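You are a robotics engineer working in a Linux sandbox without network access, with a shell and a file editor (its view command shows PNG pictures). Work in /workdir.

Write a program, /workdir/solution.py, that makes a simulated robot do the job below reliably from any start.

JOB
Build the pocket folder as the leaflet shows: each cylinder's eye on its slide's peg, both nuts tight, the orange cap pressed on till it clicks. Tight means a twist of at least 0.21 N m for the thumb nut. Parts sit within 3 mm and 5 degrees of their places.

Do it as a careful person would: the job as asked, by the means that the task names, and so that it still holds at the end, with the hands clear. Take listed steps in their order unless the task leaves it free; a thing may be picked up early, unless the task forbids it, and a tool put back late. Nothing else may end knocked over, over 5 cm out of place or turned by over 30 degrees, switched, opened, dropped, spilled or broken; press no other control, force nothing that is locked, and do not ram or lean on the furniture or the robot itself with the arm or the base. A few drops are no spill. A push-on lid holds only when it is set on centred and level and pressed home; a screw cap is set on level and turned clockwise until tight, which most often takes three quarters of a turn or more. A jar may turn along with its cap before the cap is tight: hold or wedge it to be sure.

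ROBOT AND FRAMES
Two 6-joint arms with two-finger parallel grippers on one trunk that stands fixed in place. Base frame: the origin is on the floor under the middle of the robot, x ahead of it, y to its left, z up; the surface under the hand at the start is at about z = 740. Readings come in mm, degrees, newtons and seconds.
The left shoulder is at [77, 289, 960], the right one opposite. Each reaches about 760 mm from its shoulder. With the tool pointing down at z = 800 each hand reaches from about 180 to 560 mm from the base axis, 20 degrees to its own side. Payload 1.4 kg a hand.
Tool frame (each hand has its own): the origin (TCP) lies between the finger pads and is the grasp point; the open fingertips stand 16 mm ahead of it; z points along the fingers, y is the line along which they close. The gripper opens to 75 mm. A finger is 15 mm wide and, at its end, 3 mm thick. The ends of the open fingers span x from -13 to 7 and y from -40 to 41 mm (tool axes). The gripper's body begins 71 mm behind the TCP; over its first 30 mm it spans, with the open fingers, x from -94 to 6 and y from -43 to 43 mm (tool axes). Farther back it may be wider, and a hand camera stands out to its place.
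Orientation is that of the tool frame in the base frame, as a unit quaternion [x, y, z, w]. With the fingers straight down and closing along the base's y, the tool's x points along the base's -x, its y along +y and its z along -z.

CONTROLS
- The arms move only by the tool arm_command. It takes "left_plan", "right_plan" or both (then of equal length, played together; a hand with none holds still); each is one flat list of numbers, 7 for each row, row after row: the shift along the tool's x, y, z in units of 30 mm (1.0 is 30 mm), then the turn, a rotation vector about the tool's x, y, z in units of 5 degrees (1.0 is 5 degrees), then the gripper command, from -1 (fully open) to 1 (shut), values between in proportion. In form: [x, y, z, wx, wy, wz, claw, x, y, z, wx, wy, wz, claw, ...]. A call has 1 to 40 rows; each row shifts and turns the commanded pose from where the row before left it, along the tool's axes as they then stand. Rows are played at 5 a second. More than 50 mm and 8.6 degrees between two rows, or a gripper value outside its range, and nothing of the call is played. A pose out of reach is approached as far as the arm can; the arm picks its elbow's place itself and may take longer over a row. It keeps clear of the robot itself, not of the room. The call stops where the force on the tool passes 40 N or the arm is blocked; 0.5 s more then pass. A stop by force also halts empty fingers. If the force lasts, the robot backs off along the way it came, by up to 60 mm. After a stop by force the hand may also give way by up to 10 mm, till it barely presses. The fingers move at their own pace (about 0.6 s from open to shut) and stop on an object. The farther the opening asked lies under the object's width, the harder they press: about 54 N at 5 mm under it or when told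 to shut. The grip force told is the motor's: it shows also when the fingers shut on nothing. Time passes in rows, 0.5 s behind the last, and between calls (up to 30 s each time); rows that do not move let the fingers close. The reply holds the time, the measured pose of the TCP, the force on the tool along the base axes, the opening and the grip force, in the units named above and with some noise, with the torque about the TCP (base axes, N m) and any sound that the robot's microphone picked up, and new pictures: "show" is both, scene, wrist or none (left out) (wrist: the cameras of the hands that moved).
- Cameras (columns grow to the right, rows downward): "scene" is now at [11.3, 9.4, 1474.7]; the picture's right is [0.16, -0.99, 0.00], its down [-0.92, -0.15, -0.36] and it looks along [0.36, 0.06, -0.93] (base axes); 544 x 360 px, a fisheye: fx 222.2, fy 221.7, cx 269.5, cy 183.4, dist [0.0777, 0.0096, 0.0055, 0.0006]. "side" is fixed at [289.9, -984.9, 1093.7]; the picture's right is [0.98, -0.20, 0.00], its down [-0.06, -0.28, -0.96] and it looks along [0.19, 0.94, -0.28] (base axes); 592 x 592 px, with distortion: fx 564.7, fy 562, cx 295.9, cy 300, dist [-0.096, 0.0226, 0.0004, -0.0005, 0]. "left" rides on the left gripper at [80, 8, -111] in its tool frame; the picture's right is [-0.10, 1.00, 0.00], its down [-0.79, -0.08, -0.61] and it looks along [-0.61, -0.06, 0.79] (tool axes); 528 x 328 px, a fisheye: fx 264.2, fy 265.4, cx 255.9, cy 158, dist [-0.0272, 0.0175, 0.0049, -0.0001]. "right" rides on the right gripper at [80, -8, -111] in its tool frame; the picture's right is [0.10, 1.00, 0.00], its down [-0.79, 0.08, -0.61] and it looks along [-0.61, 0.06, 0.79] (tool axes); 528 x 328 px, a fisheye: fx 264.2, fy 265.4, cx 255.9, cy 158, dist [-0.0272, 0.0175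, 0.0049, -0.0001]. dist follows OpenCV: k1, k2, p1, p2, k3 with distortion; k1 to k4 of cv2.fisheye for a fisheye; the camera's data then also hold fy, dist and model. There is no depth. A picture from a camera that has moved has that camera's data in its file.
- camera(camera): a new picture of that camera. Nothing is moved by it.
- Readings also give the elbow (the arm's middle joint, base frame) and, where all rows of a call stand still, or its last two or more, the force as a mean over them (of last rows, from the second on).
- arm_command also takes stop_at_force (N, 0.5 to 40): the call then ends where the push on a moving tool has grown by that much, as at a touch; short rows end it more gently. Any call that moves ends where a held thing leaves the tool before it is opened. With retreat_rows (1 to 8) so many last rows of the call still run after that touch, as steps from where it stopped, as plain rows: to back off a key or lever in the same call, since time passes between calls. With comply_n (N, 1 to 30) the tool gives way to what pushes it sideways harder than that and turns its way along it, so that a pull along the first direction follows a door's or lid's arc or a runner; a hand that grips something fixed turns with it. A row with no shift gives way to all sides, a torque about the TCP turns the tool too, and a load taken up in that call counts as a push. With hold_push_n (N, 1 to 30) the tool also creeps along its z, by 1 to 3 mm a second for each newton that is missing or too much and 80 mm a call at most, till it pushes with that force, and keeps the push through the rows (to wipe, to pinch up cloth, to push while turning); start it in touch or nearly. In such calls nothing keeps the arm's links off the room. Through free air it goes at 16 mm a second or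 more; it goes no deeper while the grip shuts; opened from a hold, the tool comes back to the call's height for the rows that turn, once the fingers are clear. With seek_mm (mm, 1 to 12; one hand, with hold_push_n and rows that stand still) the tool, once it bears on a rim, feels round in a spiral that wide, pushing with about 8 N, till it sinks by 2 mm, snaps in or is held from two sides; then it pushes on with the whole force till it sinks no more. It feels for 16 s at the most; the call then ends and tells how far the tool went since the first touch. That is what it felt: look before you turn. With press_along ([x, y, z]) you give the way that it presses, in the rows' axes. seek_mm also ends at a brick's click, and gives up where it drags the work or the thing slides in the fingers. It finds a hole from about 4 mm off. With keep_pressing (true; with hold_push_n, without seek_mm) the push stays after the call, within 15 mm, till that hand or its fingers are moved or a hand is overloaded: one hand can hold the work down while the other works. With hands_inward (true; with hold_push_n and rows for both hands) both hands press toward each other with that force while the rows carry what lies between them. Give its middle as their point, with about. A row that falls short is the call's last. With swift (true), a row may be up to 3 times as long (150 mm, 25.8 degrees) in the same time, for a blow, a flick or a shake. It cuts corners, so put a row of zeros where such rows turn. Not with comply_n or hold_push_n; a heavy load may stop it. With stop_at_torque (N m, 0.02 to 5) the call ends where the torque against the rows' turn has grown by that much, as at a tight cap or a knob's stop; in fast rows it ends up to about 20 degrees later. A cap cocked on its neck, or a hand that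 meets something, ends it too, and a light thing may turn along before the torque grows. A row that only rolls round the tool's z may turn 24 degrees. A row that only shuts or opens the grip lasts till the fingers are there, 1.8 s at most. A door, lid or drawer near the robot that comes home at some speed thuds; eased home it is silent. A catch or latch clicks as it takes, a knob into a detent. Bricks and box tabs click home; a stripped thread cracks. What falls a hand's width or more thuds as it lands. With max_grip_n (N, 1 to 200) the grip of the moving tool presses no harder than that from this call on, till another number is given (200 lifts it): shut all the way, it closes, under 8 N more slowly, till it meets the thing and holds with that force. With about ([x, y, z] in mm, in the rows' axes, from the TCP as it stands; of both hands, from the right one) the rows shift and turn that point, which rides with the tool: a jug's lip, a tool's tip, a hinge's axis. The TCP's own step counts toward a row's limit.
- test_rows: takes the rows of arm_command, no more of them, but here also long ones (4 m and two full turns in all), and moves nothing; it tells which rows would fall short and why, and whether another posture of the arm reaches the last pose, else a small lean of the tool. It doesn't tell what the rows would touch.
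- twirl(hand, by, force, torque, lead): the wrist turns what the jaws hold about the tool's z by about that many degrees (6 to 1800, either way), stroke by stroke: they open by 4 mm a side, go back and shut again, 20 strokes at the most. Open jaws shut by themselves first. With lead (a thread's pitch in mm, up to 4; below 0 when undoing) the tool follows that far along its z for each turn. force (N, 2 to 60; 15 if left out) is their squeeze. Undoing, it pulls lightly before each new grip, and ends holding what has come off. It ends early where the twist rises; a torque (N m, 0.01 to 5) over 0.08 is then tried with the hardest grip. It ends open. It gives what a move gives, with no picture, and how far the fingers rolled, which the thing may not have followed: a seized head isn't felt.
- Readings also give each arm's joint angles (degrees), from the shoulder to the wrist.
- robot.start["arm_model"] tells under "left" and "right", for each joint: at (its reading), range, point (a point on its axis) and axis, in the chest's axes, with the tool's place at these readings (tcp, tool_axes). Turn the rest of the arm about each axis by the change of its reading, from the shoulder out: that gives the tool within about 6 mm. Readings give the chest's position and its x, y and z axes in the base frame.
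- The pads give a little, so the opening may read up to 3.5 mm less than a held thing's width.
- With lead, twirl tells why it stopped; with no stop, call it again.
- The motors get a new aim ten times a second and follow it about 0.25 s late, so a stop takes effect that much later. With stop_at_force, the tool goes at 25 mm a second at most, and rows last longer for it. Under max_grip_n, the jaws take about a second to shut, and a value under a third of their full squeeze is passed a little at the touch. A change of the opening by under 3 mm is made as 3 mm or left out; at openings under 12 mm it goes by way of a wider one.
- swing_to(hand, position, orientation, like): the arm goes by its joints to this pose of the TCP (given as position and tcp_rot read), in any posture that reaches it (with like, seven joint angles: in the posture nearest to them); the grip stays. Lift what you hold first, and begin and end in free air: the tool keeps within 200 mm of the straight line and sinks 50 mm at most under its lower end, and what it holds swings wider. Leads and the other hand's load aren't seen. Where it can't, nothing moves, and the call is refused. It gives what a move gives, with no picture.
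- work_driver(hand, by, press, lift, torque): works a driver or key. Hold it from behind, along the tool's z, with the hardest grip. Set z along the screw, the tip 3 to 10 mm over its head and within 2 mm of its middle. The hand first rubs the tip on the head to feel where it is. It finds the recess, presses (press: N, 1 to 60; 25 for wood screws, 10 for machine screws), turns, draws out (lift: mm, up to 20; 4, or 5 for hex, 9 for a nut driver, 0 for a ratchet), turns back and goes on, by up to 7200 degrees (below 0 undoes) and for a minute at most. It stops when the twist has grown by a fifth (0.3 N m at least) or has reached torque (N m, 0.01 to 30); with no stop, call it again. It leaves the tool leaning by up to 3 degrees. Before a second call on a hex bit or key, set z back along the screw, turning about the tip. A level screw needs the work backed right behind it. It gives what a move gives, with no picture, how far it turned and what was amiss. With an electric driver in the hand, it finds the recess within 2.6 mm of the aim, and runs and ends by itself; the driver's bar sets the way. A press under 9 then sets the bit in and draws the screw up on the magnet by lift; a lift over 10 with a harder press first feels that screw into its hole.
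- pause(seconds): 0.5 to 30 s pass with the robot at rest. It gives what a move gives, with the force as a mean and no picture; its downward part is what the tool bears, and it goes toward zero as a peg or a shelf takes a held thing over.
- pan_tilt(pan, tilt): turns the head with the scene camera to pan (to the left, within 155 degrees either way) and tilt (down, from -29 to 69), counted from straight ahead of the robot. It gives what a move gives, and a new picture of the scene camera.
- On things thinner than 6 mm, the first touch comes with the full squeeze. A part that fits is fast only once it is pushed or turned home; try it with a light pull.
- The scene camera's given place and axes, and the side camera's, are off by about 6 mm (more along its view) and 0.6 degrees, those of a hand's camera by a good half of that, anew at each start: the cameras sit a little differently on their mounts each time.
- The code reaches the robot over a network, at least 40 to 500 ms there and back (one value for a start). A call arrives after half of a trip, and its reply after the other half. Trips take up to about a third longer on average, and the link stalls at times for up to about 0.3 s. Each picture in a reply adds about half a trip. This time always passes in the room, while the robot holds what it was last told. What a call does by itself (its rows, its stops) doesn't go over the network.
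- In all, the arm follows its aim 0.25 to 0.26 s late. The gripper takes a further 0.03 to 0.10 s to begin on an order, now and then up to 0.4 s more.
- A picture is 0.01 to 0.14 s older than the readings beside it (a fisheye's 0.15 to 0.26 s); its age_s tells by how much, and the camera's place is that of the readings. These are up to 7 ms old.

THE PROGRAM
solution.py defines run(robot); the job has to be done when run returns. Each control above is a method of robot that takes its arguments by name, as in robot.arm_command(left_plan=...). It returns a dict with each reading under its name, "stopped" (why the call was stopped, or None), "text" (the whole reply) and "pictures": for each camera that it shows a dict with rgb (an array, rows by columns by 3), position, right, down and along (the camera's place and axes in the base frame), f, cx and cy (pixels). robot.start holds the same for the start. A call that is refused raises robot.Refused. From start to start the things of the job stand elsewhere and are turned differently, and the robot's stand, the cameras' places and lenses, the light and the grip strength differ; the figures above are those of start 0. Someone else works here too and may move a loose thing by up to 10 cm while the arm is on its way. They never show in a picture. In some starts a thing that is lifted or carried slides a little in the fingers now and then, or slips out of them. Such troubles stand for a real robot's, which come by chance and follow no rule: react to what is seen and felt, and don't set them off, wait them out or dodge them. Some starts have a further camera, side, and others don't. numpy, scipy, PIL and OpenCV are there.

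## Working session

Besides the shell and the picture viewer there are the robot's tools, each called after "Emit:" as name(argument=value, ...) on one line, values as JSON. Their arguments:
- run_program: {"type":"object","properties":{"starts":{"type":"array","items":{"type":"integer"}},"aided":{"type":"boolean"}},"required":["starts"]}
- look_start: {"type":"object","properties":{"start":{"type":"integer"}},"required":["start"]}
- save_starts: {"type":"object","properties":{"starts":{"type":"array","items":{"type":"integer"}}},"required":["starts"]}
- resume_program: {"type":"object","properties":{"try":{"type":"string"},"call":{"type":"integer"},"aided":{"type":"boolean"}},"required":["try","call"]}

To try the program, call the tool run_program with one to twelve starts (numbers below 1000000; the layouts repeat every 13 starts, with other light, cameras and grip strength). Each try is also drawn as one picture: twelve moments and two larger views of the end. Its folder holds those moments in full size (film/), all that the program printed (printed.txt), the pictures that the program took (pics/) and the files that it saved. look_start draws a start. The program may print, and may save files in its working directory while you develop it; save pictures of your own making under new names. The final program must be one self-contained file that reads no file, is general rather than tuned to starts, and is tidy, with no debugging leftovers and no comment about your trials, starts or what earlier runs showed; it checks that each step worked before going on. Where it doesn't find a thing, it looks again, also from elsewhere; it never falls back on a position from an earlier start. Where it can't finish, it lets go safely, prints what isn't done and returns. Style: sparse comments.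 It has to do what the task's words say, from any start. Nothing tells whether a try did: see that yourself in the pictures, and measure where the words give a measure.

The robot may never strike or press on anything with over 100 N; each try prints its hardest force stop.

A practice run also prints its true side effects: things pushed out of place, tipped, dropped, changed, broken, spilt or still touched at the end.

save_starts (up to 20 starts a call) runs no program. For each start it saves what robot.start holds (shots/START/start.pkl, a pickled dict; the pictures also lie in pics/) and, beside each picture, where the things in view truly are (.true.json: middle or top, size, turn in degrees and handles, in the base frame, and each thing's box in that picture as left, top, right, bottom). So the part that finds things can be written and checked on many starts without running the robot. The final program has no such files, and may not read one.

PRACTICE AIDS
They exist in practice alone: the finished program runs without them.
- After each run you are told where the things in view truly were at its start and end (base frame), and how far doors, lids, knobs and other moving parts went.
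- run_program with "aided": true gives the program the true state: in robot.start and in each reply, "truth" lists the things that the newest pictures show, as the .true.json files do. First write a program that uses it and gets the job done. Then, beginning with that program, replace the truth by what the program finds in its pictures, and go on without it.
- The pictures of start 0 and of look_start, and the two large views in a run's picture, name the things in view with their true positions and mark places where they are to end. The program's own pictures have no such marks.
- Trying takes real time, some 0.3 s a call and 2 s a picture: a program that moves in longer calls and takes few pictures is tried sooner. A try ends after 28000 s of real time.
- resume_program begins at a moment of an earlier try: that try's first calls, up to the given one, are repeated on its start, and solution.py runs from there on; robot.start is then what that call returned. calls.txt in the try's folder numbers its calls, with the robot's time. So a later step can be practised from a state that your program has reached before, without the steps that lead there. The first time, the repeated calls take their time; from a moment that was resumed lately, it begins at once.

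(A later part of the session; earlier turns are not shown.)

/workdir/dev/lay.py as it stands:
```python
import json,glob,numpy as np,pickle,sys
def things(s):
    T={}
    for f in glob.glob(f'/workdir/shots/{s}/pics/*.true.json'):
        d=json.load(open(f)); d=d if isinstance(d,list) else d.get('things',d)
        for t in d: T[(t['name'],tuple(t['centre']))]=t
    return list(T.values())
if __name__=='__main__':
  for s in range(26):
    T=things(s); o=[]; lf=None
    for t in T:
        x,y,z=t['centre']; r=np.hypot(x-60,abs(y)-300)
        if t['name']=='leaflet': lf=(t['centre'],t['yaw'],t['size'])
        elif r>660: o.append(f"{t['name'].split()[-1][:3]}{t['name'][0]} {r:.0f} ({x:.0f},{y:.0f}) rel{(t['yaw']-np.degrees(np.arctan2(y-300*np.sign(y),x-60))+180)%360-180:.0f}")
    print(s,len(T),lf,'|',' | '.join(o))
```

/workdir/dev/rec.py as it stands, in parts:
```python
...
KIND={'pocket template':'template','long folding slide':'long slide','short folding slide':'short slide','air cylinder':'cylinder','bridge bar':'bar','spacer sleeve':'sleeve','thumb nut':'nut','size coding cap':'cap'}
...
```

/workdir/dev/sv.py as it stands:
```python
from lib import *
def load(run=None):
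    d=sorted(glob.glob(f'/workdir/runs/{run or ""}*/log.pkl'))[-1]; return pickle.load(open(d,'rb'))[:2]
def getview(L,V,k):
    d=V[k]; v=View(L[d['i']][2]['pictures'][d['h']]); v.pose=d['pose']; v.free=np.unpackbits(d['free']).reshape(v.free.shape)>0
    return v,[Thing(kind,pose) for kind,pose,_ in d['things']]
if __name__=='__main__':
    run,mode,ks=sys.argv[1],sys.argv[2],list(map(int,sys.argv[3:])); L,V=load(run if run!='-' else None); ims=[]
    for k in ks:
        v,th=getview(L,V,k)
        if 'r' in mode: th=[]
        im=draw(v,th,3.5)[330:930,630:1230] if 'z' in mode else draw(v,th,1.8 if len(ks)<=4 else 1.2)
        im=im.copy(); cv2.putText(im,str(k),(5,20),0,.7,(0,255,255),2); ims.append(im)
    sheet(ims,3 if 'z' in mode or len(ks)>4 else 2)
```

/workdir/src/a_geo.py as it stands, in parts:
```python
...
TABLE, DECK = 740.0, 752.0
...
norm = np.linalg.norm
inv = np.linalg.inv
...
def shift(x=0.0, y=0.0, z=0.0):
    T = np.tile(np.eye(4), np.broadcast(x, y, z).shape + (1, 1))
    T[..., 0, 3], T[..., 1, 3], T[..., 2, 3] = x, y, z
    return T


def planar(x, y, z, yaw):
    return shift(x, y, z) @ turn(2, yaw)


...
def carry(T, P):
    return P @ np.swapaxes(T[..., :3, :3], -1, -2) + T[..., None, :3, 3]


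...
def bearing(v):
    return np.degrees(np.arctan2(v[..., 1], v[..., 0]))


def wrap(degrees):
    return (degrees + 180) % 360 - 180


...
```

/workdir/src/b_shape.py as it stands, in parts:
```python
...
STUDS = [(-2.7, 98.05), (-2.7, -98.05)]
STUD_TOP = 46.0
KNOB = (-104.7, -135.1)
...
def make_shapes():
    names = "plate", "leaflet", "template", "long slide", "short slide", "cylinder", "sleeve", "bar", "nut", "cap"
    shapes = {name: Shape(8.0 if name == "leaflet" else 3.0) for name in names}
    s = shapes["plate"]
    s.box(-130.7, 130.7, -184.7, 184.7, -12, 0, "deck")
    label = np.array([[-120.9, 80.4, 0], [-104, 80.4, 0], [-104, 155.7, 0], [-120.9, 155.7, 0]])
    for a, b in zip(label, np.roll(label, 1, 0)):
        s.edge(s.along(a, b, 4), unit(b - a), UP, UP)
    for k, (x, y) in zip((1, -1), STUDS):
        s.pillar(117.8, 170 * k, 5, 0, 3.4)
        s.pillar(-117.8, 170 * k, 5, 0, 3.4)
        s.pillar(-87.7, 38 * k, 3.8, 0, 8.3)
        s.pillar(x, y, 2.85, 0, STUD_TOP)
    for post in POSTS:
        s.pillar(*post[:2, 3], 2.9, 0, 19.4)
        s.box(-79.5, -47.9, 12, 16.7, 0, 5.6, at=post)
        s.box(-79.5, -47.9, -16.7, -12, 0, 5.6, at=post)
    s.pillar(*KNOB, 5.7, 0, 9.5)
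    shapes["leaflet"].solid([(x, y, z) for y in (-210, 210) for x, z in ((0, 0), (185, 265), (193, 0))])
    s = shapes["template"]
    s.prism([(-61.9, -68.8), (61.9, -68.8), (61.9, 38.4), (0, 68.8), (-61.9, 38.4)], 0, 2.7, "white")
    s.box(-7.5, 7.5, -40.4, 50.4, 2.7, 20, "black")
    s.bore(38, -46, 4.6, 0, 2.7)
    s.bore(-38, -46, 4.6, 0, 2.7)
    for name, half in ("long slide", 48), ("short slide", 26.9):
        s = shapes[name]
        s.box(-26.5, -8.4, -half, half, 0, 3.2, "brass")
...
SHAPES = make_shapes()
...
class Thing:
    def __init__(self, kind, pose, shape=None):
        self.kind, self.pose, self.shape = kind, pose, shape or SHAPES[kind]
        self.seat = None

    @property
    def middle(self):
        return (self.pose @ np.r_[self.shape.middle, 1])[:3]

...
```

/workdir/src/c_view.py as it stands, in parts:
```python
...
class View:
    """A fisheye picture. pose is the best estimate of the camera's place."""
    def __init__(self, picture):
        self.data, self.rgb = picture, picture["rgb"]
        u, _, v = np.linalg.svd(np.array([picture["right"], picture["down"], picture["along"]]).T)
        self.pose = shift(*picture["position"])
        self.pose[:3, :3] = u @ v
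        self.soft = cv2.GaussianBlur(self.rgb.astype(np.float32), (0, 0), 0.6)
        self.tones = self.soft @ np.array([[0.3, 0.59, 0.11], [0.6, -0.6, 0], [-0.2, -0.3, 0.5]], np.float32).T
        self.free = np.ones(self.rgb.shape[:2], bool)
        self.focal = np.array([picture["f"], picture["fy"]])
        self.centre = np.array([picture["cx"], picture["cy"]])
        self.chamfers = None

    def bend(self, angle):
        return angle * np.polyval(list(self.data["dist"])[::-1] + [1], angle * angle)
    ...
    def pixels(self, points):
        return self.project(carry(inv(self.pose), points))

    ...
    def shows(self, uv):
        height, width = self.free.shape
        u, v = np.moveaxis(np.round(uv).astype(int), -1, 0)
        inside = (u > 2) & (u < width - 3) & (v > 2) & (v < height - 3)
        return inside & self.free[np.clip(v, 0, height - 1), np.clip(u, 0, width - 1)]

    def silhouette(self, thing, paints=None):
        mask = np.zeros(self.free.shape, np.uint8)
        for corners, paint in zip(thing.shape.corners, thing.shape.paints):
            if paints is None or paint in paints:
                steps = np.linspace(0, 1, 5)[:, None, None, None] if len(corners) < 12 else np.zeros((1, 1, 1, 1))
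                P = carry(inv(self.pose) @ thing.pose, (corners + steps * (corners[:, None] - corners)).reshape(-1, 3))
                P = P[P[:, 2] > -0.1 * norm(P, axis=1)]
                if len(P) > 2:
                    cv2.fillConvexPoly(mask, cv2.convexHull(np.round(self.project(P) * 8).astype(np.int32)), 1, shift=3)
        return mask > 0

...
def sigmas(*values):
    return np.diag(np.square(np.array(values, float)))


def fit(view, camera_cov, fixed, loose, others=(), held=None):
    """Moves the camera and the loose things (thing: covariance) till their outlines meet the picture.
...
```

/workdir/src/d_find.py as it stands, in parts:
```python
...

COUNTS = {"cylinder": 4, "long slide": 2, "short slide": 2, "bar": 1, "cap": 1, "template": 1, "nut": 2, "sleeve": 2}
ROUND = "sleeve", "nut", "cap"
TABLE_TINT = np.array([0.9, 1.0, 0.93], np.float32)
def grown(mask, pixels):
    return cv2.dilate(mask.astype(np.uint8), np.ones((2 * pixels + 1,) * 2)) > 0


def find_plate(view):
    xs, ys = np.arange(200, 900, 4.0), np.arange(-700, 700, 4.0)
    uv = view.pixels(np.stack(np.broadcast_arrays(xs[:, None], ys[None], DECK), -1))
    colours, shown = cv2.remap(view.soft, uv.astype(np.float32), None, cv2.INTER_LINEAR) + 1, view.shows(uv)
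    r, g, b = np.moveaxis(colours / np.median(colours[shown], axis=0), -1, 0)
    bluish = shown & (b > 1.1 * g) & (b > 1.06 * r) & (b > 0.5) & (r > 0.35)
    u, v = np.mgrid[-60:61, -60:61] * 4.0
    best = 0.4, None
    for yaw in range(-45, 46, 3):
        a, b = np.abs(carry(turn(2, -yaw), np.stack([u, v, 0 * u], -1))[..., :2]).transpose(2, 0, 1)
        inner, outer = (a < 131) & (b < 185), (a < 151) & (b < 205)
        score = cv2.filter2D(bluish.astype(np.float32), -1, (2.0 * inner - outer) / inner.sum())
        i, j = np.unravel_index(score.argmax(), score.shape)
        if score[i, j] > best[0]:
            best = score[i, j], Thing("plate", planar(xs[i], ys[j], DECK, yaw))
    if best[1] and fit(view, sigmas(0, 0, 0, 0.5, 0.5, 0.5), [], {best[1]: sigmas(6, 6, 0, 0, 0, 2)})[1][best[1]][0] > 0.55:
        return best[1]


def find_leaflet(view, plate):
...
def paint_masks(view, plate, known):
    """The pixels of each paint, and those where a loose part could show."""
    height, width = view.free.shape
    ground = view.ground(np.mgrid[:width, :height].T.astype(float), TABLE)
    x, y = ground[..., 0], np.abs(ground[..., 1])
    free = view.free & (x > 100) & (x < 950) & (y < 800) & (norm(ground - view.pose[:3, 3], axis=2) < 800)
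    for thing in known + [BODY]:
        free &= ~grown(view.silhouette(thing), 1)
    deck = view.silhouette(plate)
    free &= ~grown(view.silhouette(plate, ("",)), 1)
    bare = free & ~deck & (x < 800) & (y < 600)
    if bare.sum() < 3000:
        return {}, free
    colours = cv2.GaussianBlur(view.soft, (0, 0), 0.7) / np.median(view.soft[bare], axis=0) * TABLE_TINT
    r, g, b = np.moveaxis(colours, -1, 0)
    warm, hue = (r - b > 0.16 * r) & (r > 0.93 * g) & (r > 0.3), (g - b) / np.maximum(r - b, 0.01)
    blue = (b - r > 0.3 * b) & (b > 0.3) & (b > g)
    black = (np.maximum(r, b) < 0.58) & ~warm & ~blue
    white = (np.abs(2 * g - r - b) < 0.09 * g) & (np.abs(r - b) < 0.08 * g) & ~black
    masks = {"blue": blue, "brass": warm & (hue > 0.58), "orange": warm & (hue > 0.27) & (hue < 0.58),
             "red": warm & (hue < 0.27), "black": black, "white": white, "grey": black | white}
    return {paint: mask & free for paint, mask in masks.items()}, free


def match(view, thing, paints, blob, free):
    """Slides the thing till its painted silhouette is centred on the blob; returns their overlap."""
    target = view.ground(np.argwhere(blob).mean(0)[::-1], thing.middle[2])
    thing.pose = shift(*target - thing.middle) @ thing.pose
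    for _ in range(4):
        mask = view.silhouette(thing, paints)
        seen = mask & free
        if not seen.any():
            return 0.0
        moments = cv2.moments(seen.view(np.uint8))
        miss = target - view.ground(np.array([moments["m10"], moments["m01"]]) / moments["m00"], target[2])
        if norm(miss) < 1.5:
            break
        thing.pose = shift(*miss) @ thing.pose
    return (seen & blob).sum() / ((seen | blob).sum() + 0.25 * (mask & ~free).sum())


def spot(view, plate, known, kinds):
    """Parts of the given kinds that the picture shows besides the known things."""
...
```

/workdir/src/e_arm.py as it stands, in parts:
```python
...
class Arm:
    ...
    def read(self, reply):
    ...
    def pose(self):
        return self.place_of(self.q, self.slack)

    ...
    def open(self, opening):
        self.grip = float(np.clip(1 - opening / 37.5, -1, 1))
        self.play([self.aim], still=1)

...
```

```bash
cd /workdir && sed -i 's/((0, 0), (185, 265), (193, 0))/((0, 0), (152.5, 264), (190, 0))/; s/Shape(8.0 if name == "leaflet" else 3.0)/Shape(4.0 if name == "leaflet" else 3.0)/' src/b_shape.py && cd dev && cat > d1.py <<'E'
from sv import *
import lay
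PL={0:(548,-20),1:(492,124),2:(504,-112),3:(554,-26),4:(554,90),5:(544,82),6:(540,-36),7:(554,18),8:(506,-12),9:(502,-22),10:(548,-8),11:(536,-82),12:(552,-16)}
def truths(L,s,plate):
    T={}
    for n,k,r in L:
        for t in r.get('truth',[]): T[(t['name'],tuple(t['centre']))]=t
    for t in lay.things(s%13): T[(t['name'],tuple(t['centre']))]=t
    off=plate@inv(planar(*PL[s%13],DECK,0))
    return [Thing(KIND[t['name']],off@planar(*t['centre'][:2],TABLE,t['yaw'])) for t in T.values() if t['name'] in KIND]
if __name__=='__main__':
  for s in map(int,sys.argv[2:]):
    L,V=pickle.load(open(f'/workdir/runs/{sys.argv[1]}_start{s}/log.pkl','rb'))
    plate=Thing('plate',V[0]['things'][0][1]); hv=View(L[3][2]['pictures']['scene']); p=find_plate(hv); leaf=find_leaflet(hv,p); leaf.pose=plate.pose@inv(p.pose)@leaf.pose
    parts=truths(L,s,plate.pose); hits={t:[] for t in parts}; t0=time.time(); ims=[]
    for k in range(len(V)):
        v,_=getview(L,V,k); F=spot(v,plate,[leaf],COUNTS)
        for f in F:
            t=min(parts,key=lambda t:norm(t.middle-f.middle)); d=norm(t.middle-f.middle); dy=wrap(bearing(f.pose[:3,0])-bearing(t.pose[:3,0]))
            if f.kind in ROUND: dy=0
            if f.kind=='bar': dy=wrap(2*dy)/2
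            if t.kind==f.kind and d<20 and abs(dy)<12: hits[t].append(f.score)
            else: print('  BAD',s,k,f.kind,f.middle,f'{f.score:.2f}',np.array(f.note),t.kind,round(d),round(dy),round(norm(f.middle-v.pose[:3,3])))
    print(s,round(time.time()-t0),' '.join(f'{t.kind[:3]}:{max(h,default=0):.2f}x{len(h)}' for t,h in hits.items()))
E
python3 d1.py 013 0 1 2 4 5 6 7 8 9 11
```

```text
  BAD 0 1 short slide [564.02 433.5  752.1 ] 0.50 [ 0.71 10.93  0.71  0.13] long slide 6 -8 545
  BAD 0 2 sleeve [371.14 198.11 750.7 ] 0.32 [0.48 8.03 0.67 0.52] template 75 0 247
  BAD 0 3 template [431.38 583.92 750.  ] 0.71 [ 0.84 10.25  0.85  0.17] long slide 202 139 565
  BAD 0 4 cylinder [335.45 660.96 756.85] 0.29 [ 0.41 77.48  0.72  0.7 ] long slide 323 107 441
  BAD 0 6 cylinder [495.   800.64 756.85] 0.37 [ 0.59 67.37  0.63  0.42] long slide 377 -49 420
  BAD 0 6 cylinder [658.41 791.24 756.85] 0.38 [ 0.7  15.66  0.53  0.3 ] long slide 375 -2 495
  BAD 0 7 nut [ 467.99 -469.66  747.38] 0.32 [0.47 1.76 0.69 0.36] bar 93 0 447
  BAD 0 9 nut [ 708.11 -510.48  747.38] 0.29 [0.42 1.43 0.69 0.33] bar 151 0 429
  BAD 0 10 nut [ 413.85 -531.38  747.38] 0.31 [0.35 1.08 0.88 0.5 ] bar 158 0 524
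  BAD 0 10 sleeve [367.48 197.28 750.7 ] 0.32 [0.54 7.83 0.6  1.34] template 75 0 546
  BAD 0 11 sleeve [443.79  71.43 762.7 ] 0.21 [ 0.37 16.71  0.57  2.98] short slide 89 0 592
  BAD 0 12 short slide [757.74 344.31 752.1 ] 0.47 [ 0.71 31.69  0.67  0.34] long slide 5 2 780
  BAD 0 12 template [ 620.73 -727.48  750.  ] 0.29 [ 0.47 42.47  0.62  0.47] bar 260 -98 535
  BAD 0 12 sleeve [ 547.06 -674.81  750.7 ] 0.22 [0.41 6.36 0.53 0.41] bar 200 0 466
  BAD 0 12 sleeve [ 686.94 -769.3   750.7 ] 0.26 [ 0.46 10.51  0.57  1.6 ] bar 320 0 597
  BAD 0 13 template [ 575.05 -728.44  750.  ] 0.35 [ 0.63 41.61  0.56  0.31] bar 254 82 417
  BAD 0 13 sleeve [ 443.98 -243.4   750.7 ] 0.26 [ 0.51 31.32  0.5   1.71] nut 6 0 352
0 11 tem:0.94x4 lon:0.69x6 cyl:0.81x9 lon:0.83x7 cyl:0.76x3 sho:0.76x7 cyl:0.83x7 sho:0.84x8 cyl:0.78x6 bar:0.83x4 sle:0.62x7 sle:0.61x6 nut:0.70x7 nut:0.69x6 cap:0.82x6
  BAD 1 0 bar [ 428.45 -342.14  744.7 ] 0.38 [ 0.72 26.3   0.53  0.19] bar 37 0 566
  BAD 1 0 nut [ 238.05 -535.16  747.37] 0.32 [ 0.44 17.82  0.73  4.21] bar 237 0 741
  BAD 1 1 nut [307.78 278.1  747.38] 0.21 [ 0.31 12.9   0.69  2.33] long slide 59 0 341
  BAD 1 2 template [765.58 587.6  750.  ] 0.71 [ 0.84 10.81  0.85  0.13] long slide 81 -151 514
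  BAD 1 2 template [ 473.34 -426.18  750.  ] 0.28 [ 0.38 43.98  0.72  0.43] bar 80 171 741
  BAD 1 3 template [436.32 584.62 750.  ] 0.71 [ 0.85 11.02  0.83  0.17] short slide 161 96 569
  BAD 1 5 sleeve [623.73 796.12 750.7 ] 0.40 [0.63 4.1  0.64 0.91] long slide 232 0 595
  BAD 1 6 template [352.47 416.1  750.  ] 0.28 [ 0.35 28.78  0.8   0.19] template 21 -180 255
  BAD 1 6 nut [939.21 323.82 747.37] 0.32 [ 0.56 24.6   0.58  1.2 ] long slide 355 0 662
  BAD 1 7 long slide [ 934.89 -443.    752.1 ] 0.42 [ 0.55 13.57  0.75  0.16] nut 229 92 721
  BAD 1 8 long slide [ 792.69 -553.54  752.1 ] 0.33 [ 0.4  10.83  0.82  0.24] nut 267 -96 775
  BAD 1 8 short slide [ 950.63 -368.51  752.1 ] 0.34 [ 0.63 29.39  0.54  0.23] nut 201 -26 791
  BAD 1 9 nut [347.31 431.75 747.37] 0.29 [ 0.49 21.96  0.59  2.48] template 15 0 749
  BAD 1 11 cylinder [327.27 107.34 756.85] 0.38 [0.49 7.76 0.77 0.34] cylinder 19 66 582
  BAD 1 11 template [248.14 114.56 750.  ] 0.67 [ 0.77 11.12  0.87  0.17] cylinder 98 101 578
  BAD 1 12 nut [351.05  18.14 747.37] 0.22 [ 0.38 27.22  0.58  3.44] cylinder 82 0 409
1 10 tem:0.92x4 lon:0.51x1 cyl:0.81x9 lon:0.78x3 cyl:0.82x6 sho:0.79x5 cyl:0.81x9 sho:0.76x7 cyl:0.84x7 bar:0.78x4 sle:0.61x10 sle:0.59x9 nut:0.63x7 nut:0.60x7 cap:0.77x4
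  BAD 2 0 cylinder [ 492.66 -487.46  756.85] 0.27 [ 0.51 34.73  0.54  0.44] cylinder 21 92 707
  BAD 2 1 nut [311.11 273.82 747.38] 0.28 [0.4  9.58 0.7  2.13] long slide 158 0 336
  BAD 2 1 nut [765.84 561.56 747.37] 0.24 [ 0.34 15.35  0.72  2.96] short slide 240 0 762
  BAD 2 2 nut [939.97 496.85 747.37] 0.31 [ 0.43 12.71  0.73  1.75] short slide 336 0 596
  BAD 2 3 short slide [443.92 148.27 752.1 ] 0.43 [ 0.84 29.99  0.51  0.16] long slide 11 1 417
  BAD 2 3 template [448.82 581.68 750.  ] 0.72 [ 0.84 10.36  0.86  0.16] long slide 281 139 567
  BAD 2 4 short slide [462.61 287.19 752.1 ] 0.24 [ 0.5  32.64  0.47  0.17] long slide 15 100 419
  BAD 2 4 template [510.28 630.26 750.  ] 0.38 [ 0.55 34.98  0.69  0.55] short slide 293 -137 511
  BAD 2 5 sleeve [383.31  35.66 762.7 ] 0.41 [ 0.58 40.3   0.7   4.25] long slide 118 0 352
  BAD 2 6 nut [937.71 257.35 747.37] 0.23 [ 0.37 24.34  0.6   1.15] short slide 324 0 671
  BAD 2 8 cylinder [ 686.48 -448.93  756.85] 0.62 [ 0.72 27.96  0.86  1.12] cylinder 24 -178 637
  BAD 2 10 short slide [428.73 139.19 752.1 ] 0.29 [ 0.54 20.04  0.54  0.18] long slide 8 -21 530
  BAD 2 11 template [234.76  35.64 750.  ] 0.36 [ 0.48 46.96  0.75  0.6 ] template 41 -90 515
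  BAD 2 11 nut [280.92 109.62 747.37] 0.24 [0.38 4.64 0.62 0.64] template 128 0 581
  BAD 2 12 long slide [633.07 379.52 752.1 ] 0.44 [ 0.51 11.44  0.86  0.27] short slide 16 -113 758
  BAD 2 12 template [ 483.37 -674.18  750.  ] 0.25 [ 0.38 30.62  0.65  0.13] sleeve 43 -143 456
2 11 tem:0.76x3 lon:0.79x8 cyl:0.76x3 lon:0.83x8 cyl:0.79x3 sho:0.74x7 cyl:0.76x2 sho:0.80x7 cyl:0.75x2 bar:0.79x2 sle:0.60x1 sle:0.72x4 nut:0.63x6 nut:0.57x2 cap:0.80x7
  BAD 4 0 sleeve [426.63 223.28 762.7 ] 0.21 [ 0.41 52.02  0.53  2.54] cylinder 43 0 277
  BAD 4 1 nut [305.43 288.25 747.38] 0.22 [ 0.31 12.79  0.7   2.36] cylinder 135 0 344
  BAD 4 2 template [761.7  595.81 750.  ] 0.72 [ 0.84 10.82  0.86  0.13] long slide 208 103 516
  BAD 4 2 sleeve [434.26 180.8  762.7 ] 0.47 [ 0.58 57.15  0.81  2.62] cylinder 37 0 246
  BAD 4 3 template [437.25 592.99 750.  ] 0.71 [ 0.85 11.08  0.84  0.17] long slide 7 119 575
  BAD 4 3 sleeve [416.69 226.8  762.7 ] 0.26 [ 0.74 36.5   0.35  2.16] cylinder 40 0 399
  BAD 4 4 nut [303.43 762.25 747.37] 0.38 [ 0.57 33.61  0.67  4.15] long slide 220 0 519
  BAD 4 4 sleeve [417.96 184.68 762.7 ] 0.29 [ 0.58 34.26  0.49  1.99] cylinder 21 0 427
  BAD 4 4 sleeve [423.31 235.34 762.7 ] 0.23 [ 0.52 34.84  0.45  2.03] cylinder 50 0 411
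  BAD 4 5 cylinder [ 650.25 -268.07  756.85] 0.73 [ 0.83 25.98  0.87  1.15] cylinder 29 179 673
  BAD 4 5 nut [400.78  86.2  747.37] 0.25 [ 0.59 50.36  0.43  1.82] cylinder 35 0 335
  BAD 4 6 template [699.29 793.34 750.  ] 0.31 [ 0.57 22.27  0.54  0.24] long slide 324 -71 534
  BAD 4 7 short slide [451.44 607.96 752.1 ] 0.35 [ 0.57 30.25  0.62  0.26] long slide 16 -6 784
  BAD 4 7 nut [404.31  71.48 747.37] 0.23 [ 0.46 49.49  0.5   1.4 ] cylinder 30 0 334
  BAD 4 8 sleeve [424.36 169.33 762.7 ] 0.22 [ 0.44 45.74  0.51  2.47] cylinder 34 0 315
  BAD 4 8 sleeve [425.23 215.56 762.7 ] 0.21 [ 0.44 41.82  0.47  1.19] cylinder 36 0 345
  BAD 4 9 template [454.29 392.89 750.  ] 0.23 [ 0.34 43.68  0.67  0.55] template 46 117 701
  BAD 4 9 sleeve [433.93 167.92 762.7 ] 0.45 [ 0.63 29.1   0.73  2.09] cylinder 43 0 488
  BAD 4 11 template [259.78 108.98 750.  ] 0.77 [ 0.85 11.69  0.9   0.17] cylinder 126 58 577
  BAD 4 11 template [ 501.07 -633.29  750.  ] 0.25 [ 0.37 46.6   0.69  0.68] sleeve 335 -92 507
  BAD 4 12 short slide [745.46 308.11 752.1 ] 0.43 [ 0.49 31.13  0.88  0.42] short slide 26 4 740
  BAD 4 13 template [ 469.81 -150.04  750.  ] 0.47 [ 0.59 19.9   0.79  0.18] sleeve 65 -94 424
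4 11 tem:0.93x8 lon:0.87x4 cyl:0.87x9 lon:0.74x7 cyl:0.86x11 sho:0.79x6 cyl:0.81x8 sho:0.82x5 cyl:0.80x6 bar:0.78x5 sle:0.78x7 sle:0.72x5 nut:0.60x6 nut:0.77x7 cap:0.74x6
  BAD 5 1 cylinder [ 814.82 -205.66  756.85] 0.40 [0.56 5.42 0.71 0.4 ] cylinder 37 -159 635
  BAD 5 1 short slide [730.51 554.89 752.1 ] 0.58 [ 0.73 21.23  0.79  0.38] long slide 5 9 738
  BAD 5 1 nut [305.98 278.14 747.38] 0.22 [ 0.31 12.77  0.71  2.25] template 176 0 344
  BAD 5 2 template [758.8  595.49 750.  ] 0.73 [ 0.84 10.5   0.87  0.12] long slide 51 -53 510
  BAD 5 3 short slide [497.97 520.65 752.1 ] 0.35 [ 0.54 25.57  0.64  0.38] long slide 14 -33 557
  BAD 5 3 template [464.6  596.07 750.  ] 0.72 [ 0.83 10.06  0.86  0.15] long slide 69 94 587
  BAD 5 5 cylinder [ 517.9  -171.88  756.85] 0.41 [0.54 5.72 0.75 0.28] cylinder 30 152 551
  BAD 5 6 short slide [722.04 572.12 752.1 ] 0.31 [ 0.48 49.08  0.64  0.33] long slide 24 -125 457
  BAD 5 6 template [716.44 790.55 750.  ] 0.32 [ 0.51 39.21  0.62  0.43] long slide 240 -70 543
  BAD 5 7 cylinder [ 809.95 -207.67  756.85] 0.44 [ 0.74 18.58  0.6   0.39] cylinder 32 -170 545
  BAD 5 8 cylinder [ 512.57 -338.6   756.85] 0.77 [ 0.85 27.24  0.91  0.8 ] cylinder 34 179 447
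  BAD 5 8 short slide [732.59 559.23 752.1 ] 0.43 [ 0.59 29.47  0.73  0.37] long slide 8 5 765
  BAD 5 9 cylinder [ 631.5  -187.39  756.85] 0.22 [ 0.34 90.63  0.65  0.52] cylinder 15 -23 305
  BAD 5 9 cylinder [ 815.41 -208.99  756.85] 0.60 [ 0.79 36.96  0.76  0.75] cylinder 34 -180 443
  BAD 5 9 nut [ 713.17 -514.62  747.38] 0.28 [0.41 1.39 0.69 0.34] cap 229 0 434
  BAD 5 9 nut [ 782.23 -242.41  747.37] 0.23 [ 0.46 40.36  0.5   1.  ] cylinder 16 0 416
  BAD 5 10 cylinder [ 648.33 -170.72  756.85] 0.64 [ 0.82 33.23  0.78  0.85] cylinder 34 -178 566
  BAD 5 11 template [240.49  91.64 750.  ] 0.68 [ 0.81 11.25  0.84  0.2 ] template 34 -139 563
  BAD 5 11 template [ 507.42 -631.42  750.  ] 0.22 [ 0.32 47.45  0.67  0.68] bar 263 -44 506
  BAD 5 13 sleeve [ 725.64 -190.07  750.7 ] 0.28 [ 0.54 28.7   0.51  1.41] sleeve 35 0 528
5 10 tem:0.85x5 lon:0.73x4 cyl:0.66x3 lon:0.61x1 cyl:0.83x5 sho:0.73x6 cyl:0.82x5 sho:0.71x4 cyl:0.75x6 bar:0.90x5 sle:0.59x3 sle:0.74x10 nut:0.85x11 nut:0.79x8 cap:0.76x7
  BAD 6 1 nut [315.31 278.68 747.38] 0.27 [ 0.38 10.16  0.71  2.19] long slide 151 0 340
  BAD 6 2 template [739.46 581.46 750.  ] 0.74 [ 0.84 10.85  0.88  0.12] long slide 253 -58 494
  BAD 6 3 short slide [600.52 344.79 752.1 ] 0.65 [ 0.91 46.62  0.71  0.48] short slide 22 0 552
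  BAD 6 3 short slide [629.53 239.82 752.1 ] 0.59 [ 0.83 44.04  0.71  0.48] short slide 23 0 557
  BAD 6 3 long slide [774.68 320.39 752.1 ] 0.45 [ 0.75 43.57  0.6   0.74] long slide 27 0 691
  BAD 6 3 template [427.32 577.57 750.  ] 0.70 [ 0.84 10.47  0.83  0.15] long slide 178 19 557
  BAD 6 4 nut [318.85 628.35 747.37] 0.29 [ 0.56 37.    0.52  2.46] long slide 243 0 429
  BAD 6 5 cylinder [641.75 764.86 756.85] 0.32 [ 0.63 47.88  0.51  1.61] short slide 406 -23 570
  BAD 6 5 cylinder [ 716.15 -335.16  756.85] 0.48 [ 0.67 25.2   0.71  0.35] cylinder 22 4 753
  BAD 6 5 sleeve [ 685.54 -272.83  750.7 ] 0.28 [ 0.54 21.67  0.52  1.5 ] sleeve 29 0 689
  BAD 6 6 cylinder [500.45 778.16 756.85] 0.33 [ 0.44 46.78  0.75  0.7 ] long slide 390 102 411
  BAD 6 6 cylinder [675.28 784.49 756.85] 0.38 [ 0.6  14.51  0.64  0.4 ] short slide 429 28 506
  BAD 6 7 cap [ 584.32 -417.28  751.  ] 0.74 [ 0.91 20.53  0.81  3.04] cap 20 0 439
  BAD 6 8 template [501.08 674.51 750.  ] 0.23 [ 0.46 55.05  0.51  0.83] long slide 290 161 772
  BAD 6 9 short slide [395.78 388.35 752.1 ] 0.43 [ 0.83 32.4   0.52  0.24] long slide 15 6 705
  BAD 6 9 template [454.21 287.59 750.  ] 0.22 [ 0.41 51.76  0.55  0.9 ] template 30 2 610
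  BAD 6 12 template [ 606.66 -742.5   750.  ] 0.41 [ 0.69 33.49  0.6   0.35] bar 282 -10 540
  BAD 6 12 sleeve [438.98  54.04 762.7 ] 0.37 [ 0.45 30.02  0.83  3.97] nut 146 0 427
6 11 tem:0.94x9 lon:0.76x4 cyl:0.76x5 lon:0.67x5 cyl:0.79x7 sho:0.74x5 cyl:0.75x4 sho:0.78x6 cyl:0.78x6 bar:0.83x6 sle:0.64x6 sle:0.69x6 nut:0.69x6 nut:0.67x3 cap:0.81x5
  BAD 7 0 bar [ 534.36 -494.98  744.7 ] 0.30 [ 0.56 16.24  0.53  0.12] bar 29 -14 702
  BAD 7 1 nut [318.26 275.5  747.38] 0.25 [ 0.35 11.04  0.69  2.31] short slide 51 0 341
  BAD 7 2 template [740.82 573.13 750.  ] 0.74 [ 0.84 10.55  0.88  0.12] short slide 192 -35 486
  BAD 7 2 template [ 485.33 -103.46  762.  ] 0.23 [ 0.44 43.31  0.53  0.4 ] cap 97 -95 439
  BAD 7 3 template [458.96 590.37 750.  ] 0.72 [ 0.83 12.25  0.87  0.17] short slide 95 78 583
  BAD 7 4 cylinder [328.36 689.47 756.85] 0.26 [ 0.5  52.82  0.52  0.31] long slide 221 68 462
  BAD 7 4 short slide [452.89 295.94 752.1 ] 0.33 [ 0.61 28.16  0.54  0.22] long slide 30 -29 410
  BAD 7 5 sleeve [489.77 -71.41 762.7 ] 0.29 [ 0.39 10.49  0.75  1.53] cap 121 0 450
  BAD 7 7 short slide [407.   464.48 752.1 ] 0.36 [ 0.7  33.66  0.52  0.24] long slide 19 -14 684
  BAD 7 9 short slide [437.55 316.64 752.1 ] 0.23 [ 0.52 32.64  0.44  0.21] long slide 6 55 637
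  BAD 7 11 template [248.61 107.14 750.  ] 0.76 [ 0.85 11.69  0.89  0.16] short slide 160 -118 578
  BAD 7 11 sleeve [ 278.04 -214.13  750.7 ] 0.25 [ 0.45 40.41  0.55  1.49] cylinder 29 0 362
  BAD 7 12 template [ 602.25 -697.93  750.  ] 0.26 [ 0.38 56.83  0.68  0.95] bar 242 -121 502
  BAD 7 12 sleeve [ 698.09 -778.44  750.7 ] 0.23 [0.42 7.02 0.55 1.9 ] bar 356 0 608
7 11 tem:0.94x8 lon:0.83x7 cyl:0.82x7 lon:0.82x4 cyl:0.82x9 sho:0.78x4 cyl:0.72x2 sho:0.75x4 cyl:0.80x7 bar:0.88x4 sle:0.63x5 nut:0.80x7 nut:0.61x7 cap:0.77x7 sle:0.67x5
  BAD 8 2 cylinder [ 265.59 -169.95  756.85] 0.44 [ 0.56 37.67  0.77  0.89] cylinder 6 46 527
  BAD 8 2 cylinder [ 380.54 -207.77  756.85] 0.47 [ 0.64 62.95  0.73  0.8 ] cylinder 15 -18 536
  BAD 8 2 template [307.31 210.08 750.  ] 0.62 [ 0.73 26.84  0.86  0.17] template 11 51 271
  BAD 8 2 template [769.95 584.53 750.  ] 0.75 [ 0.84 10.37  0.89  0.12] long slide 299 101 510
  BAD 8 3 template [430.62 602.59 750.  ] 0.69 [ 0.8  10.53  0.86  0.17] short slide 117 128 577
  BAD 8 3 sleeve [381.43  85.   762.7 ] 0.29 [ 0.64 34.93  0.45  1.8 ] template 144 0 392
  BAD 8 4 cylinder [305.54 662.42 756.85] 0.25 [ 0.45 78.91  0.54  0.49] short slide 201 -179 439
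  BAD 8 5 cylinder [599.84 787.1  756.85] 0.56 [0.78 8.06 0.72 0.36] short slide 356 108 574
  BAD 8 6 template [640.96 699.48 750.  ] 0.21 [ 0.35 87.09  0.59  1.12] short slide 316 -88 437
  BAD 8 7 short slide [650.92 214.46 752.1 ] 0.39 [ 0.68 18.08  0.57  0.2 ] long slide 25 112 527
  BAD 8 8 template [508.8  722.71 750.  ] 0.36 [ 0.59 45.06  0.61  0.41] short slide 256 112 813
  BAD 8 8 sleeve [428.1  664.41 750.7 ] 0.31 [0.4  5.44 0.77 1.83] short slide 177 0 739
  BAD 8 9 nut [ 710.77 -512.2   747.38] 0.27 [0.41 1.41 0.66 0.33] nut 141 0 429
  BAD 8 11 bar [ 272.96 -372.64  744.7 ] 0.54 [ 0.79 71.74  0.68  0.23] bar 28 0 324
  BAD 8 11 template [221.4   86.89 750.  ] 0.70 [ 0.85 11.19  0.82  0.15] template 139 -82 556
  BAD 8 12 template [ 612.59 -721.69  750.  ] 0.32 [ 0.43 44.38  0.75  0.57] sleeve 255 -130 524
  BAD 8 12 sleeve [ 533.74 -668.42  750.7 ] 0.41 [0.55 6.03 0.75 0.8 ] sleeve 189 0 453
  BAD 8 12 sleeve [ 678.88 -763.15  750.7 ] 0.40 [ 0.64 11.18  0.63  1.94] sleeve 319 0 585
  BAD 8 13 short slide [ 723.92 -772.03  752.1 ] 0.34 [ 0.59 42.32  0.58  0.33] sleeve 349 102 531
  BAD 8 13 template [ 564.4  -722.35  750.  ] 0.29 [ 0.61 46.16  0.48  0.26] sleeve 245 51 403
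8 12 tem:0.94x6 lon:0.80x6 cyl:0.79x5 lon:0.80x6 cyl:0.70x2 sho:0.77x5 cyl:0.81x7 sho:0.80x8 cyl:0.83x8 bar:0.75x4 sle:0.68x4 sle:0.68x9 nut:0.69x7 nut:0.69x6 cap:0.75x5
  BAD 9 0 cylinder [ 403.31 -298.99  756.85] 0.27 [ 0.53 61.03  0.52  0.52] cylinder 32 -175 519
  BAD 9 0 template [371.03 275.08 750.  ] 0.85 [ 0.94 31.42  0.9   0.25] template 13 -89 301
  BAD 9 2 template [730.73 581.81 750.  ] 0.74 [ 0.84 10.69  0.88  0.12] short slide 291 -55 487
  BAD 9 3 template [444.74 589.76 750.  ] 0.76 [ 0.86 11.92  0.88  0.17] short slide 191 56 578
  BAD 9 5 cylinder [619.58 795.86 756.85] 0.58 [0.78 7.2  0.74 0.36] short slide 408 85 593
  BAD 9 5 sleeve [378.87  90.71 762.7 ] 0.58 [ 0.76 23.27  0.76  2.42] cylinder 140 0 319
  BAD 9 6 cap [404.3  392.01 751.  ] 0.46 [0.6  3.02 0.77 0.25] long slide 39 0 264
  BAD 9 6 template [607.32 742.96 750.  ] 0.20 [ 0.46 49.    0.45  0.78] short slide 354 -163 445
  BAD 9 6 template [977.63 232.15 750.  ] 0.20 [ 0.35 59.24  0.58  0.23] long slide 256 -6 719
  BAD 9 7 short slide [379.4  381.98 752.1 ] 0.27 [ 0.59 39.46  0.46  0.39] long slide 20 128 589
  BAD 9 8 template [505.86 710.45 750.  ] 0.29 [ 0.51 49.26  0.57  0.58] short slide 304 -156 802
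  BAD 9 8 sleeve [419.97 637.96 750.7 ] 0.28 [0.51 9.83 0.55 4.39] short slide 245 0 714
  BAD 9 9 short slide [359.82 378.34 752.1 ] 0.28 [ 0.47 31.93  0.6   0.29] long slide 18 -138 700
  BAD 9 9 short slide [489.83 422.44 752.1 ] 0.38 [ 0.71 25.86  0.53  0.19] short slide 18 98 740
  BAD 9 9 template [367.69 305.69 750.  ] 0.32 [ 0.54 75.89  0.58  1.18] template 37 -2 633
  BAD 9 10 nut [ 413.83 -536.18  747.38] 0.31 [0.35 1.08 0.88 0.5 ] bar 121 0 526
  BAD 9 11 template [233.03 114.09 750.  ] 0.67 [ 0.8  10.84  0.83  0.17] cylinder 59 146 582
  BAD 9 11 sleeve [377.64  69.76 762.7 ] 0.43 [0.64 8.51 0.67 1.78] cylinder 135 0 568
  BAD 9 12 template [ 574.85 -732.84  750.  ] 0.28 [ 0.48 39.21  0.57  0.78] bar 226 124 523
  BAD 9 12 sleeve [ 425.06 -241.88  750.7 ] 0.42 [ 0.72 10.85  0.59  0.67] cylinder 30 0 254
9 11 tem:0.92x5 lon:0.80x3 cyl:0.61x2 lon:0.71x7 cyl:0.78x6 sho:0.72x6 cyl:0.77x8 sho:0.77x7 cyl:0.84x6 bar:0.87x5 sle:0.62x1 sle:0.63x4 nut:0.76x3 nut:0.67x6 cap:0.77x8
  BAD 11 1 cylinder [ 594.8  -543.01  756.85] 0.42 [ 0.58 40.59  0.72  0.59] cylinder 9 -13 689
  BAD 11 1 nut [305.87 281.32 747.38] 0.20 [ 0.29 13.73  0.7   2.34] template 140 0 343
  BAD 11 2 long slide [574.61 373.16 752.1 ] 0.48 [ 0.59 15.01  0.81  0.16] long slide 7 -14 288
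  BAD 11 2 template [757.12 587.42 750.  ] 0.71 [ 0.84 10.78  0.85  0.13] long slide 274 65 506
  BAD 11 3 template [441.79 596.69 750.  ] 0.70 [ 0.84 10.9   0.83  0.17] long slide 204 -82 576
  BAD 11 4 cylinder [323.07 649.27 756.85] 0.24 [ 0.41 69.71  0.59  0.81] long slide 282 166 438
  BAD 11 5 nut [413.09 628.09 747.37] 0.24 [ 0.35 23.87  0.68  3.43] long slide 237 0 410
  BAD 11 6 cylinder [478.49 758.55 756.85] 0.45 [ 0.62 78.1   0.72  1.16] long slide 368 93 392
  BAD 11 6 cylinder [631.95 730.7  756.85] 0.36 [ 0.61 45.75  0.59  1.7 ] long slide 357 133 451
  BAD 11 7 short slide [428.91 383.03 752.1 ] 0.47 [ 0.73 39.16  0.65  0.33] long slide 15 -1 592
  BAD 11 8 short slide [785.41 215.09 752.1 ] 0.20 [0.33 8.86 0.6  0.18] short slide 8 -117 602
  BAD 11 8 template [312.71 131.37 750.  ] 0.26 [  0.39 111.78   0.65   0.44] template 15 64 267
  BAD 11 9 cylinder [478.94 156.15 756.85] 0.23 [ 0.41 26.36  0.56  0.46] cylinder 11 54 483
  BAD 11 9 short slide [425.19 386.96 752.1 ] 0.27 [ 0.59 31.52  0.46  0.2 ] long slide 17 37 696
  BAD 11 11 template [257.38 116.32 750.  ] 0.28 [ 0.38 12.74  0.72  0.24] template 71 -116 583
  BAD 11 12 sleeve [ 668.34 -757.21  750.7 ] 0.34 [0.52 5.2  0.64 2.11] cylinder 232 0 579
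  BAD 11 13 nut [ 460.02 -194.6   759.38] 0.24 [ 0.38 10.6   0.64  2.31] nut 137 0 381
  BAD 11 13 sleeve [ 614.58 -736.94  750.7 ] 0.25 [ 0.46 22.54  0.55  2.05] cylinder 202 0 439
11 11 tem:0.93x8 lon:0.75x4 cyl:0.70x2 lon:0.77x6 cyl:0.82x7 sho:0.71x6 cyl:0.81x6 sho:0.77x7 cyl:0.78x6 bar:0.85x2 sle:0.54x3 sle:0.77x5 nut:0.55x5 nut:0.71x5 cap:0.80x4
```

```bash
cd /workdir && python3 - <<'E'
p='/workdir/src/d_find.py'; s=open(p).read()
i=s.index('def match(')
s=s[:i]+'''def overlap(seen, blob, free):
    return (seen & blob).sum() / ((seen & free | blob).sum() + 0.25 * (seen & ~free).sum())


def match(view, thing, paints, blob, free):
    """Slides the thing till its painted silhouette is centred on the blob; returns their overlap."""
    target = view.ground(np.argwhere(blob).mean(0)[::-1], thing.middle[2])
    thing.pose = shift(*target - thing.middle) @ thing.pose
    for _ in range(4):
        seen = view.silhouette(thing, paints)
        moments = cv2.moments((seen & free).view(np.uint8))
        if moments["m00"] == 0:
            return 0.0
        miss = target - view.ground(np.array([moments["m10"], moments["m01"]]) / moments["m00"], target[2])
        if norm(miss) < 1.5:
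            break
        thing.pose = shift(*miss) @ thing.pose
    return overlap(seen, blob, free)


def explain(view, blob, free, kinds, paints, level, scene):
    """The part that best accounts for a blob."""
    guesses = []
    for kind in kinds:
        things = [Thing(kind, planar(0, 0, level, yaw)) for yaw in range(0, 1 if kind in ROUND else 180 if kind == "bar" else 360, 10)]
        overlaps = np.array([match(view, t, paints, blob, free) for t in things])
        peaks = (overlaps >= np.roll(overlaps, 1)) & (overlaps >= np.roll(overlaps, -1)) & (overlaps > 0.45)
        guesses += [(overlaps[i], things[i]) for i in np.flatnonzero(peaks)]
    things = [thing for _, thing in sorted(guesses, key=lambda guess: -guess[0])[:4]]
    for thing in things:
        support, weight = fit(view, np.zeros((6, 6)), [], {thing: flat_doubt(thing, 3, 5)}, scene)[1][thing]
        thing.quality = support * overlap(view.silhouette(thing, paints), blob, free) * view.share(thing) * weight / (weight + 8)
    return max(things, key=lambda t: t.quality, default=None)


def spot(view, plate, known):
    """The parts that the picture shows besides the known things."""
    masks, free = paint_masks(view, plate, known)
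    bare = ~np.any(list(masks.values()), axis=0)
    found = []
    for paint, kinds in FAMILIES.items() if masks else ():
        mask = cv2.morphologyEx((masks[paint] & free).astype(np.uint8), cv2.MORPH_CLOSE, np.ones((3, 3)))
        count, labels, stats, centres = cv2.connectedComponentsWithStats(cv2.morphologyEx(mask, cv2.MORPH_OPEN, np.ones((2, 2))))
        for k in np.flatnonzero(stats[1:, cv2.CC_STAT_AREA] > 25) + 1:
            place, blob = view.ground(centres[k], TABLE + 8), labels == k
            area = blob.sum() * (norm(place - view.pose[:3, 3]) / view.focal[0] / SHAPES[kinds[0]].radius) ** 2
            ring = grown(blob, 6) & ~grown(blob, 3) & free
            if 0.12 < area < 4.5 and bare[ring].sum() > 0.6 * ring.sum():
                paints = ("white", "black") if paint == "grey" else (paint,)
                thing = explain(view, blob, free, kinds, paints, level_at(plate, place), known + [plate])
                if thing and thing.quality > 0.25:
                    found.append(thing)
                    free = free & ~grown(view.silhouette(thing), 1)
    return found
'''
s=s.replace('''def find_plate(view):''','''def flat_doubt(thing, mm, degrees):
    return sigmas(mm, mm, 0, 0, 0, 0 if thing.kind in ROUND else degrees)


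def level_at(plate, place):
    return DECK if (np.abs(carry(inv(plate.pose), place[None])[0, :2]) < PLATE_HALF).all() else TABLE


def find_plate(view):''')
s=s.replace('''COUNTS = {"cylinder": 4, "long slide": 2, "short slide": 2, "bar": 1, "cap": 1, "template": 1, "nut": 2, "sleeve": 2}
''','''FAMILIES = {"blue": ["cylinder"], "brass": ["long slide", "short slide"], "red": ["bar"], "orange": ["cap"],
            "grey": ["template"], "black": ["nut"], "white": ["sleeve"]}
''')
open(p,'w').write(s)
p='/workdir/src/b_shape.py'; s=open(p).read()
s=s.replace("STUD_TOP = 46.0","STUD_TOP, PLATE_HALF = 46.0, (130.7, 184.7)").replace("        self.seat = None\n","        self.seat, self.quality = None, 0.0\n")
open(p,'w').write(s)
p='/workdir/src/c_view.py'; s=open(p).read()
s=s.replace('''        self.free = np.ones(self.rgb.shape[:2], bool)
''','').replace('''        self.chamfers = None

''','''        self.grid = np.mgrid[:self.rgb.shape[1], :self.rgb.shape[0]].T.astype(float)
        self.free = norm((self.grid - self.centre) / self.focal, axis=2) < 1.07
        self.chamfers = None

''',1).replace('''    def silhouette(self''','''    def share(self, thing):
        return self.shows(self.pixels(carry(thing.pose, thing.shape.cloud))).mean()

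    def silhouette(self''')
open(p,'w').write(s)
p='/workdir/src/d_find.py'; s=open(p).read()
s=s.replace('''    height, width = view.free.shape
    ground = view.ground(np.mgrid[:width, :height].T.astype(float), TABLE)''','''    ground = view.ground(view.grid, TABLE)''')
open(p,'w').write(s)
E
cd dev && sed -i 's/v.free=np.unpackbits/v.free\&=np.unpackbits/' sv.py && sed -i 's/F=spot(v,plate,\[leaf\],COUNTS)/F=spot(v,plate,[leaf])/; s/f\.score/f.quality/g; s/np.array(f.note),//; s/d<20 and/d<25 and/' d1.py && python3 d1.py 013 0 1 2 4 5 6 7 8 9 11
```

```text
  BAD 0 12 short slide [757.74 344.31 752.1 ] 0.38 long slide 5 2 780
0 13 tem:0.86x4 lon:0.62x6 cyl:0.77x9 lon:0.75x6 cyl:0.70x3 sho:0.68x7 cyl:0.77x6 sho:0.76x8 cyl:0.72x6 bar:0.67x4 sle:0.53x6 sle:0.49x3 nut:0.61x7 nut:0.61x6 cap:0.68x5
  BAD 1 4 cylinder [283.66  10.24 756.85] 0.29 cylinder 25 -179 488
  BAD 1 8 long slide [ 952.83 -368.99  752.1 ] 0.26 nut 203 -27 793
  BAD 1 11 cylinder [ 545.56 -208.68  756.85] 0.42 cylinder 33 179 494
1 10 tem:0.86x4 lon:0.43x1 cyl:0.76x7 lon:0.61x3 cyl:0.64x4 sho:0.70x5 cyl:0.76x9 sho:0.68x6 cyl:0.80x6 bar:0.63x3 sle:0.53x9 sle:0.51x9 nut:0.53x7 nut:0.48x6 cap:0.63x4
  BAD 2 9 short slide [468.78 302.81 752.1 ] 0.35 long slide 2 -18 624
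  BAD 2 12 sleeve [382.77 -23.3  762.7 ] 0.39 long slide 173 0 360
2 10 tem:0.46x2 lon:0.75x7 cyl:0.72x3 lon:0.77x6 cyl:0.74x3 sho:0.66x6 cyl:0.71x2 sho:0.73x6 cyl:0.70x2 bar:0.71x1 sle:0.43x1 sle:0.61x3 nut:0.55x6 nut:0.48x2 cap:0.65x7
  BAD 4 2 sleeve [434.26 180.8  762.7 ] 0.41 cylinder 37 0 246
  BAD 4 7 short slide [451.44 607.96 752.1 ] 0.28 long slide 16 -6 784
  BAD 4 8 short slide [662.12 435.3  752.1 ] 0.28 long slide 20 25 633
  BAD 4 9 sleeve [433.93 167.92 762.7 ] 0.36 cylinder 43 0 488
  BAD 4 12 short slide [745.46 308.11 752.1 ] 0.34 short slide 26 4 740
4 11 tem:0.81x8 lon:0.64x3 cyl:0.83x7 lon:0.57x5 cyl:0.81x10 sho:0.68x6 cyl:0.76x7 sho:0.62x3 cyl:0.73x7 bar:0.68x5 sle:0.65x7 sle:0.52x4 nut:0.50x6 nut:0.69x7 cap:0.61x6
  BAD 5 1 short slide [730.51 554.89 752.1 ] 0.26 long slide 5 9 738
  BAD 5 6 short slide [722.04 572.12 752.1 ] 0.25 long slide 24 -125 457
  BAD 5 8 short slide [732.59 559.23 752.1 ] 0.34 long slide 8 5 765
  BAD 5 11 cylinder [ 653.   -172.02  756.85] 0.45 cylinder 35 177 582
5 12 tem:0.80x4 lon:0.68x4 cyl:0.59x3 lon:0.54x1 cyl:0.78x6 sho:0.66x5 cyl:0.75x5 sho:0.64x3 cyl:0.60x5 bar:0.70x5 sle:0.47x2 sle:0.64x9 nut:0.77x9 nut:0.56x8 cap:0.63x7
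  BAD 6 3 long slide [774.68 320.39 752.1 ] 0.38 long slide 27 0 691
  BAD 6 12 sleeve [438.99  53.99 762.7 ] 0.26 nut 146 0 427
6 12 tem:0.75x9 lon:0.65x4 cyl:0.71x5 lon:0.59x5 cyl:0.74x6 sho:0.67x6 cyl:0.70x4 sho:0.69x7 cyl:0.71x6 bar:0.77x4 sle:0.53x6 sle:0.58x6 nut:0.63x6 nut:0.55x3 cap:0.67x6
  BAD 7 1 cylinder [ 588.13 -344.1   756.85] 0.27 cylinder 20 52 523
  BAD 7 3 short slide [403.38 468.74 752.1 ] 0.31 long slide 13 1 478
  BAD 7 7 short slide [407.   464.48 752.1 ] 0.29 long slide 19 -14 684
7 12 tem:0.79x6 lon:0.66x6 cyl:0.74x6 lon:0.72x3 cyl:0.76x9 sho:0.71x3 cyl:0.67x2 sho:0.68x4 cyl:0.70x7 bar:0.77x4 sle:0.47x4 nut:0.72x6 nut:0.51x6 cap:0.65x7 sle:0.52x4
  BAD 8 2 cylinder [ 284.92 -190.61  756.85] 0.34 cylinder 31 179 539
  BAD 8 2 cylinder [ 380.54 -207.77  756.85] 0.41 cylinder 15 -18 536
  BAD 8 8 template [508.8  722.71 750.  ] 0.26 short slide 256 112 813
  BAD 8 11 bar [ 272.96 -372.64  744.7 ] 0.43 bar 28 0 324
8 12 tem:0.87x6 lon:0.72x6 cyl:0.75x5 lon:0.74x6 cyl:0.65x2 sho:0.72x4 cyl:0.74x7 sho:0.73x7 cyl:0.76x7 bar:0.31x2 sle:0.58x4 sle:0.60x8 nut:0.61x6 nut:0.53x5 cap:0.61x5
  BAD 9 9 short slide [489.83 422.44 752.1 ] 0.27 short slide 18 98 740
  BAD 9 9 template [379.17 295.51 750.  ] 0.27 template 33 -113 622
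9 12 tem:0.87x5 lon:0.73x3 cyl:0.57x2 lon:0.64x7 cyl:0.71x5 sho:0.66x5 cyl:0.71x7 sho:0.69x7 cyl:0.79x6 bar:0.79x4 sle:0.51x1 sle:0.52x4 nut:0.65x2 nut:0.58x3 cap:0.61x8
  BAD 11 1 cylinder [ 594.8  -543.01  756.85] 0.35 cylinder 9 -13 689
  BAD 11 3 cylinder [451.6  170.54 756.85] 0.30 cylinder 38 -179 422
  BAD 11 7 short slide [428.91 383.03 752.1 ] 0.39 long slide 15 -1 592
  BAD 11 8 cylinder [452.4  153.72 756.85] 0.32 cylinder 37 -91 325
11 12 tem:0.81x8 lon:0.64x4 cyl:0.65x2 lon:0.70x6 cyl:0.77x5 sho:0.60x6 cyl:0.77x5 sho:0.68x7 cyl:0.72x6 bar:0.77x2 sle:0.45x3 sle:0.44x4 nut:0.39x2 nut:0.64x4 cap:0.67x4
```

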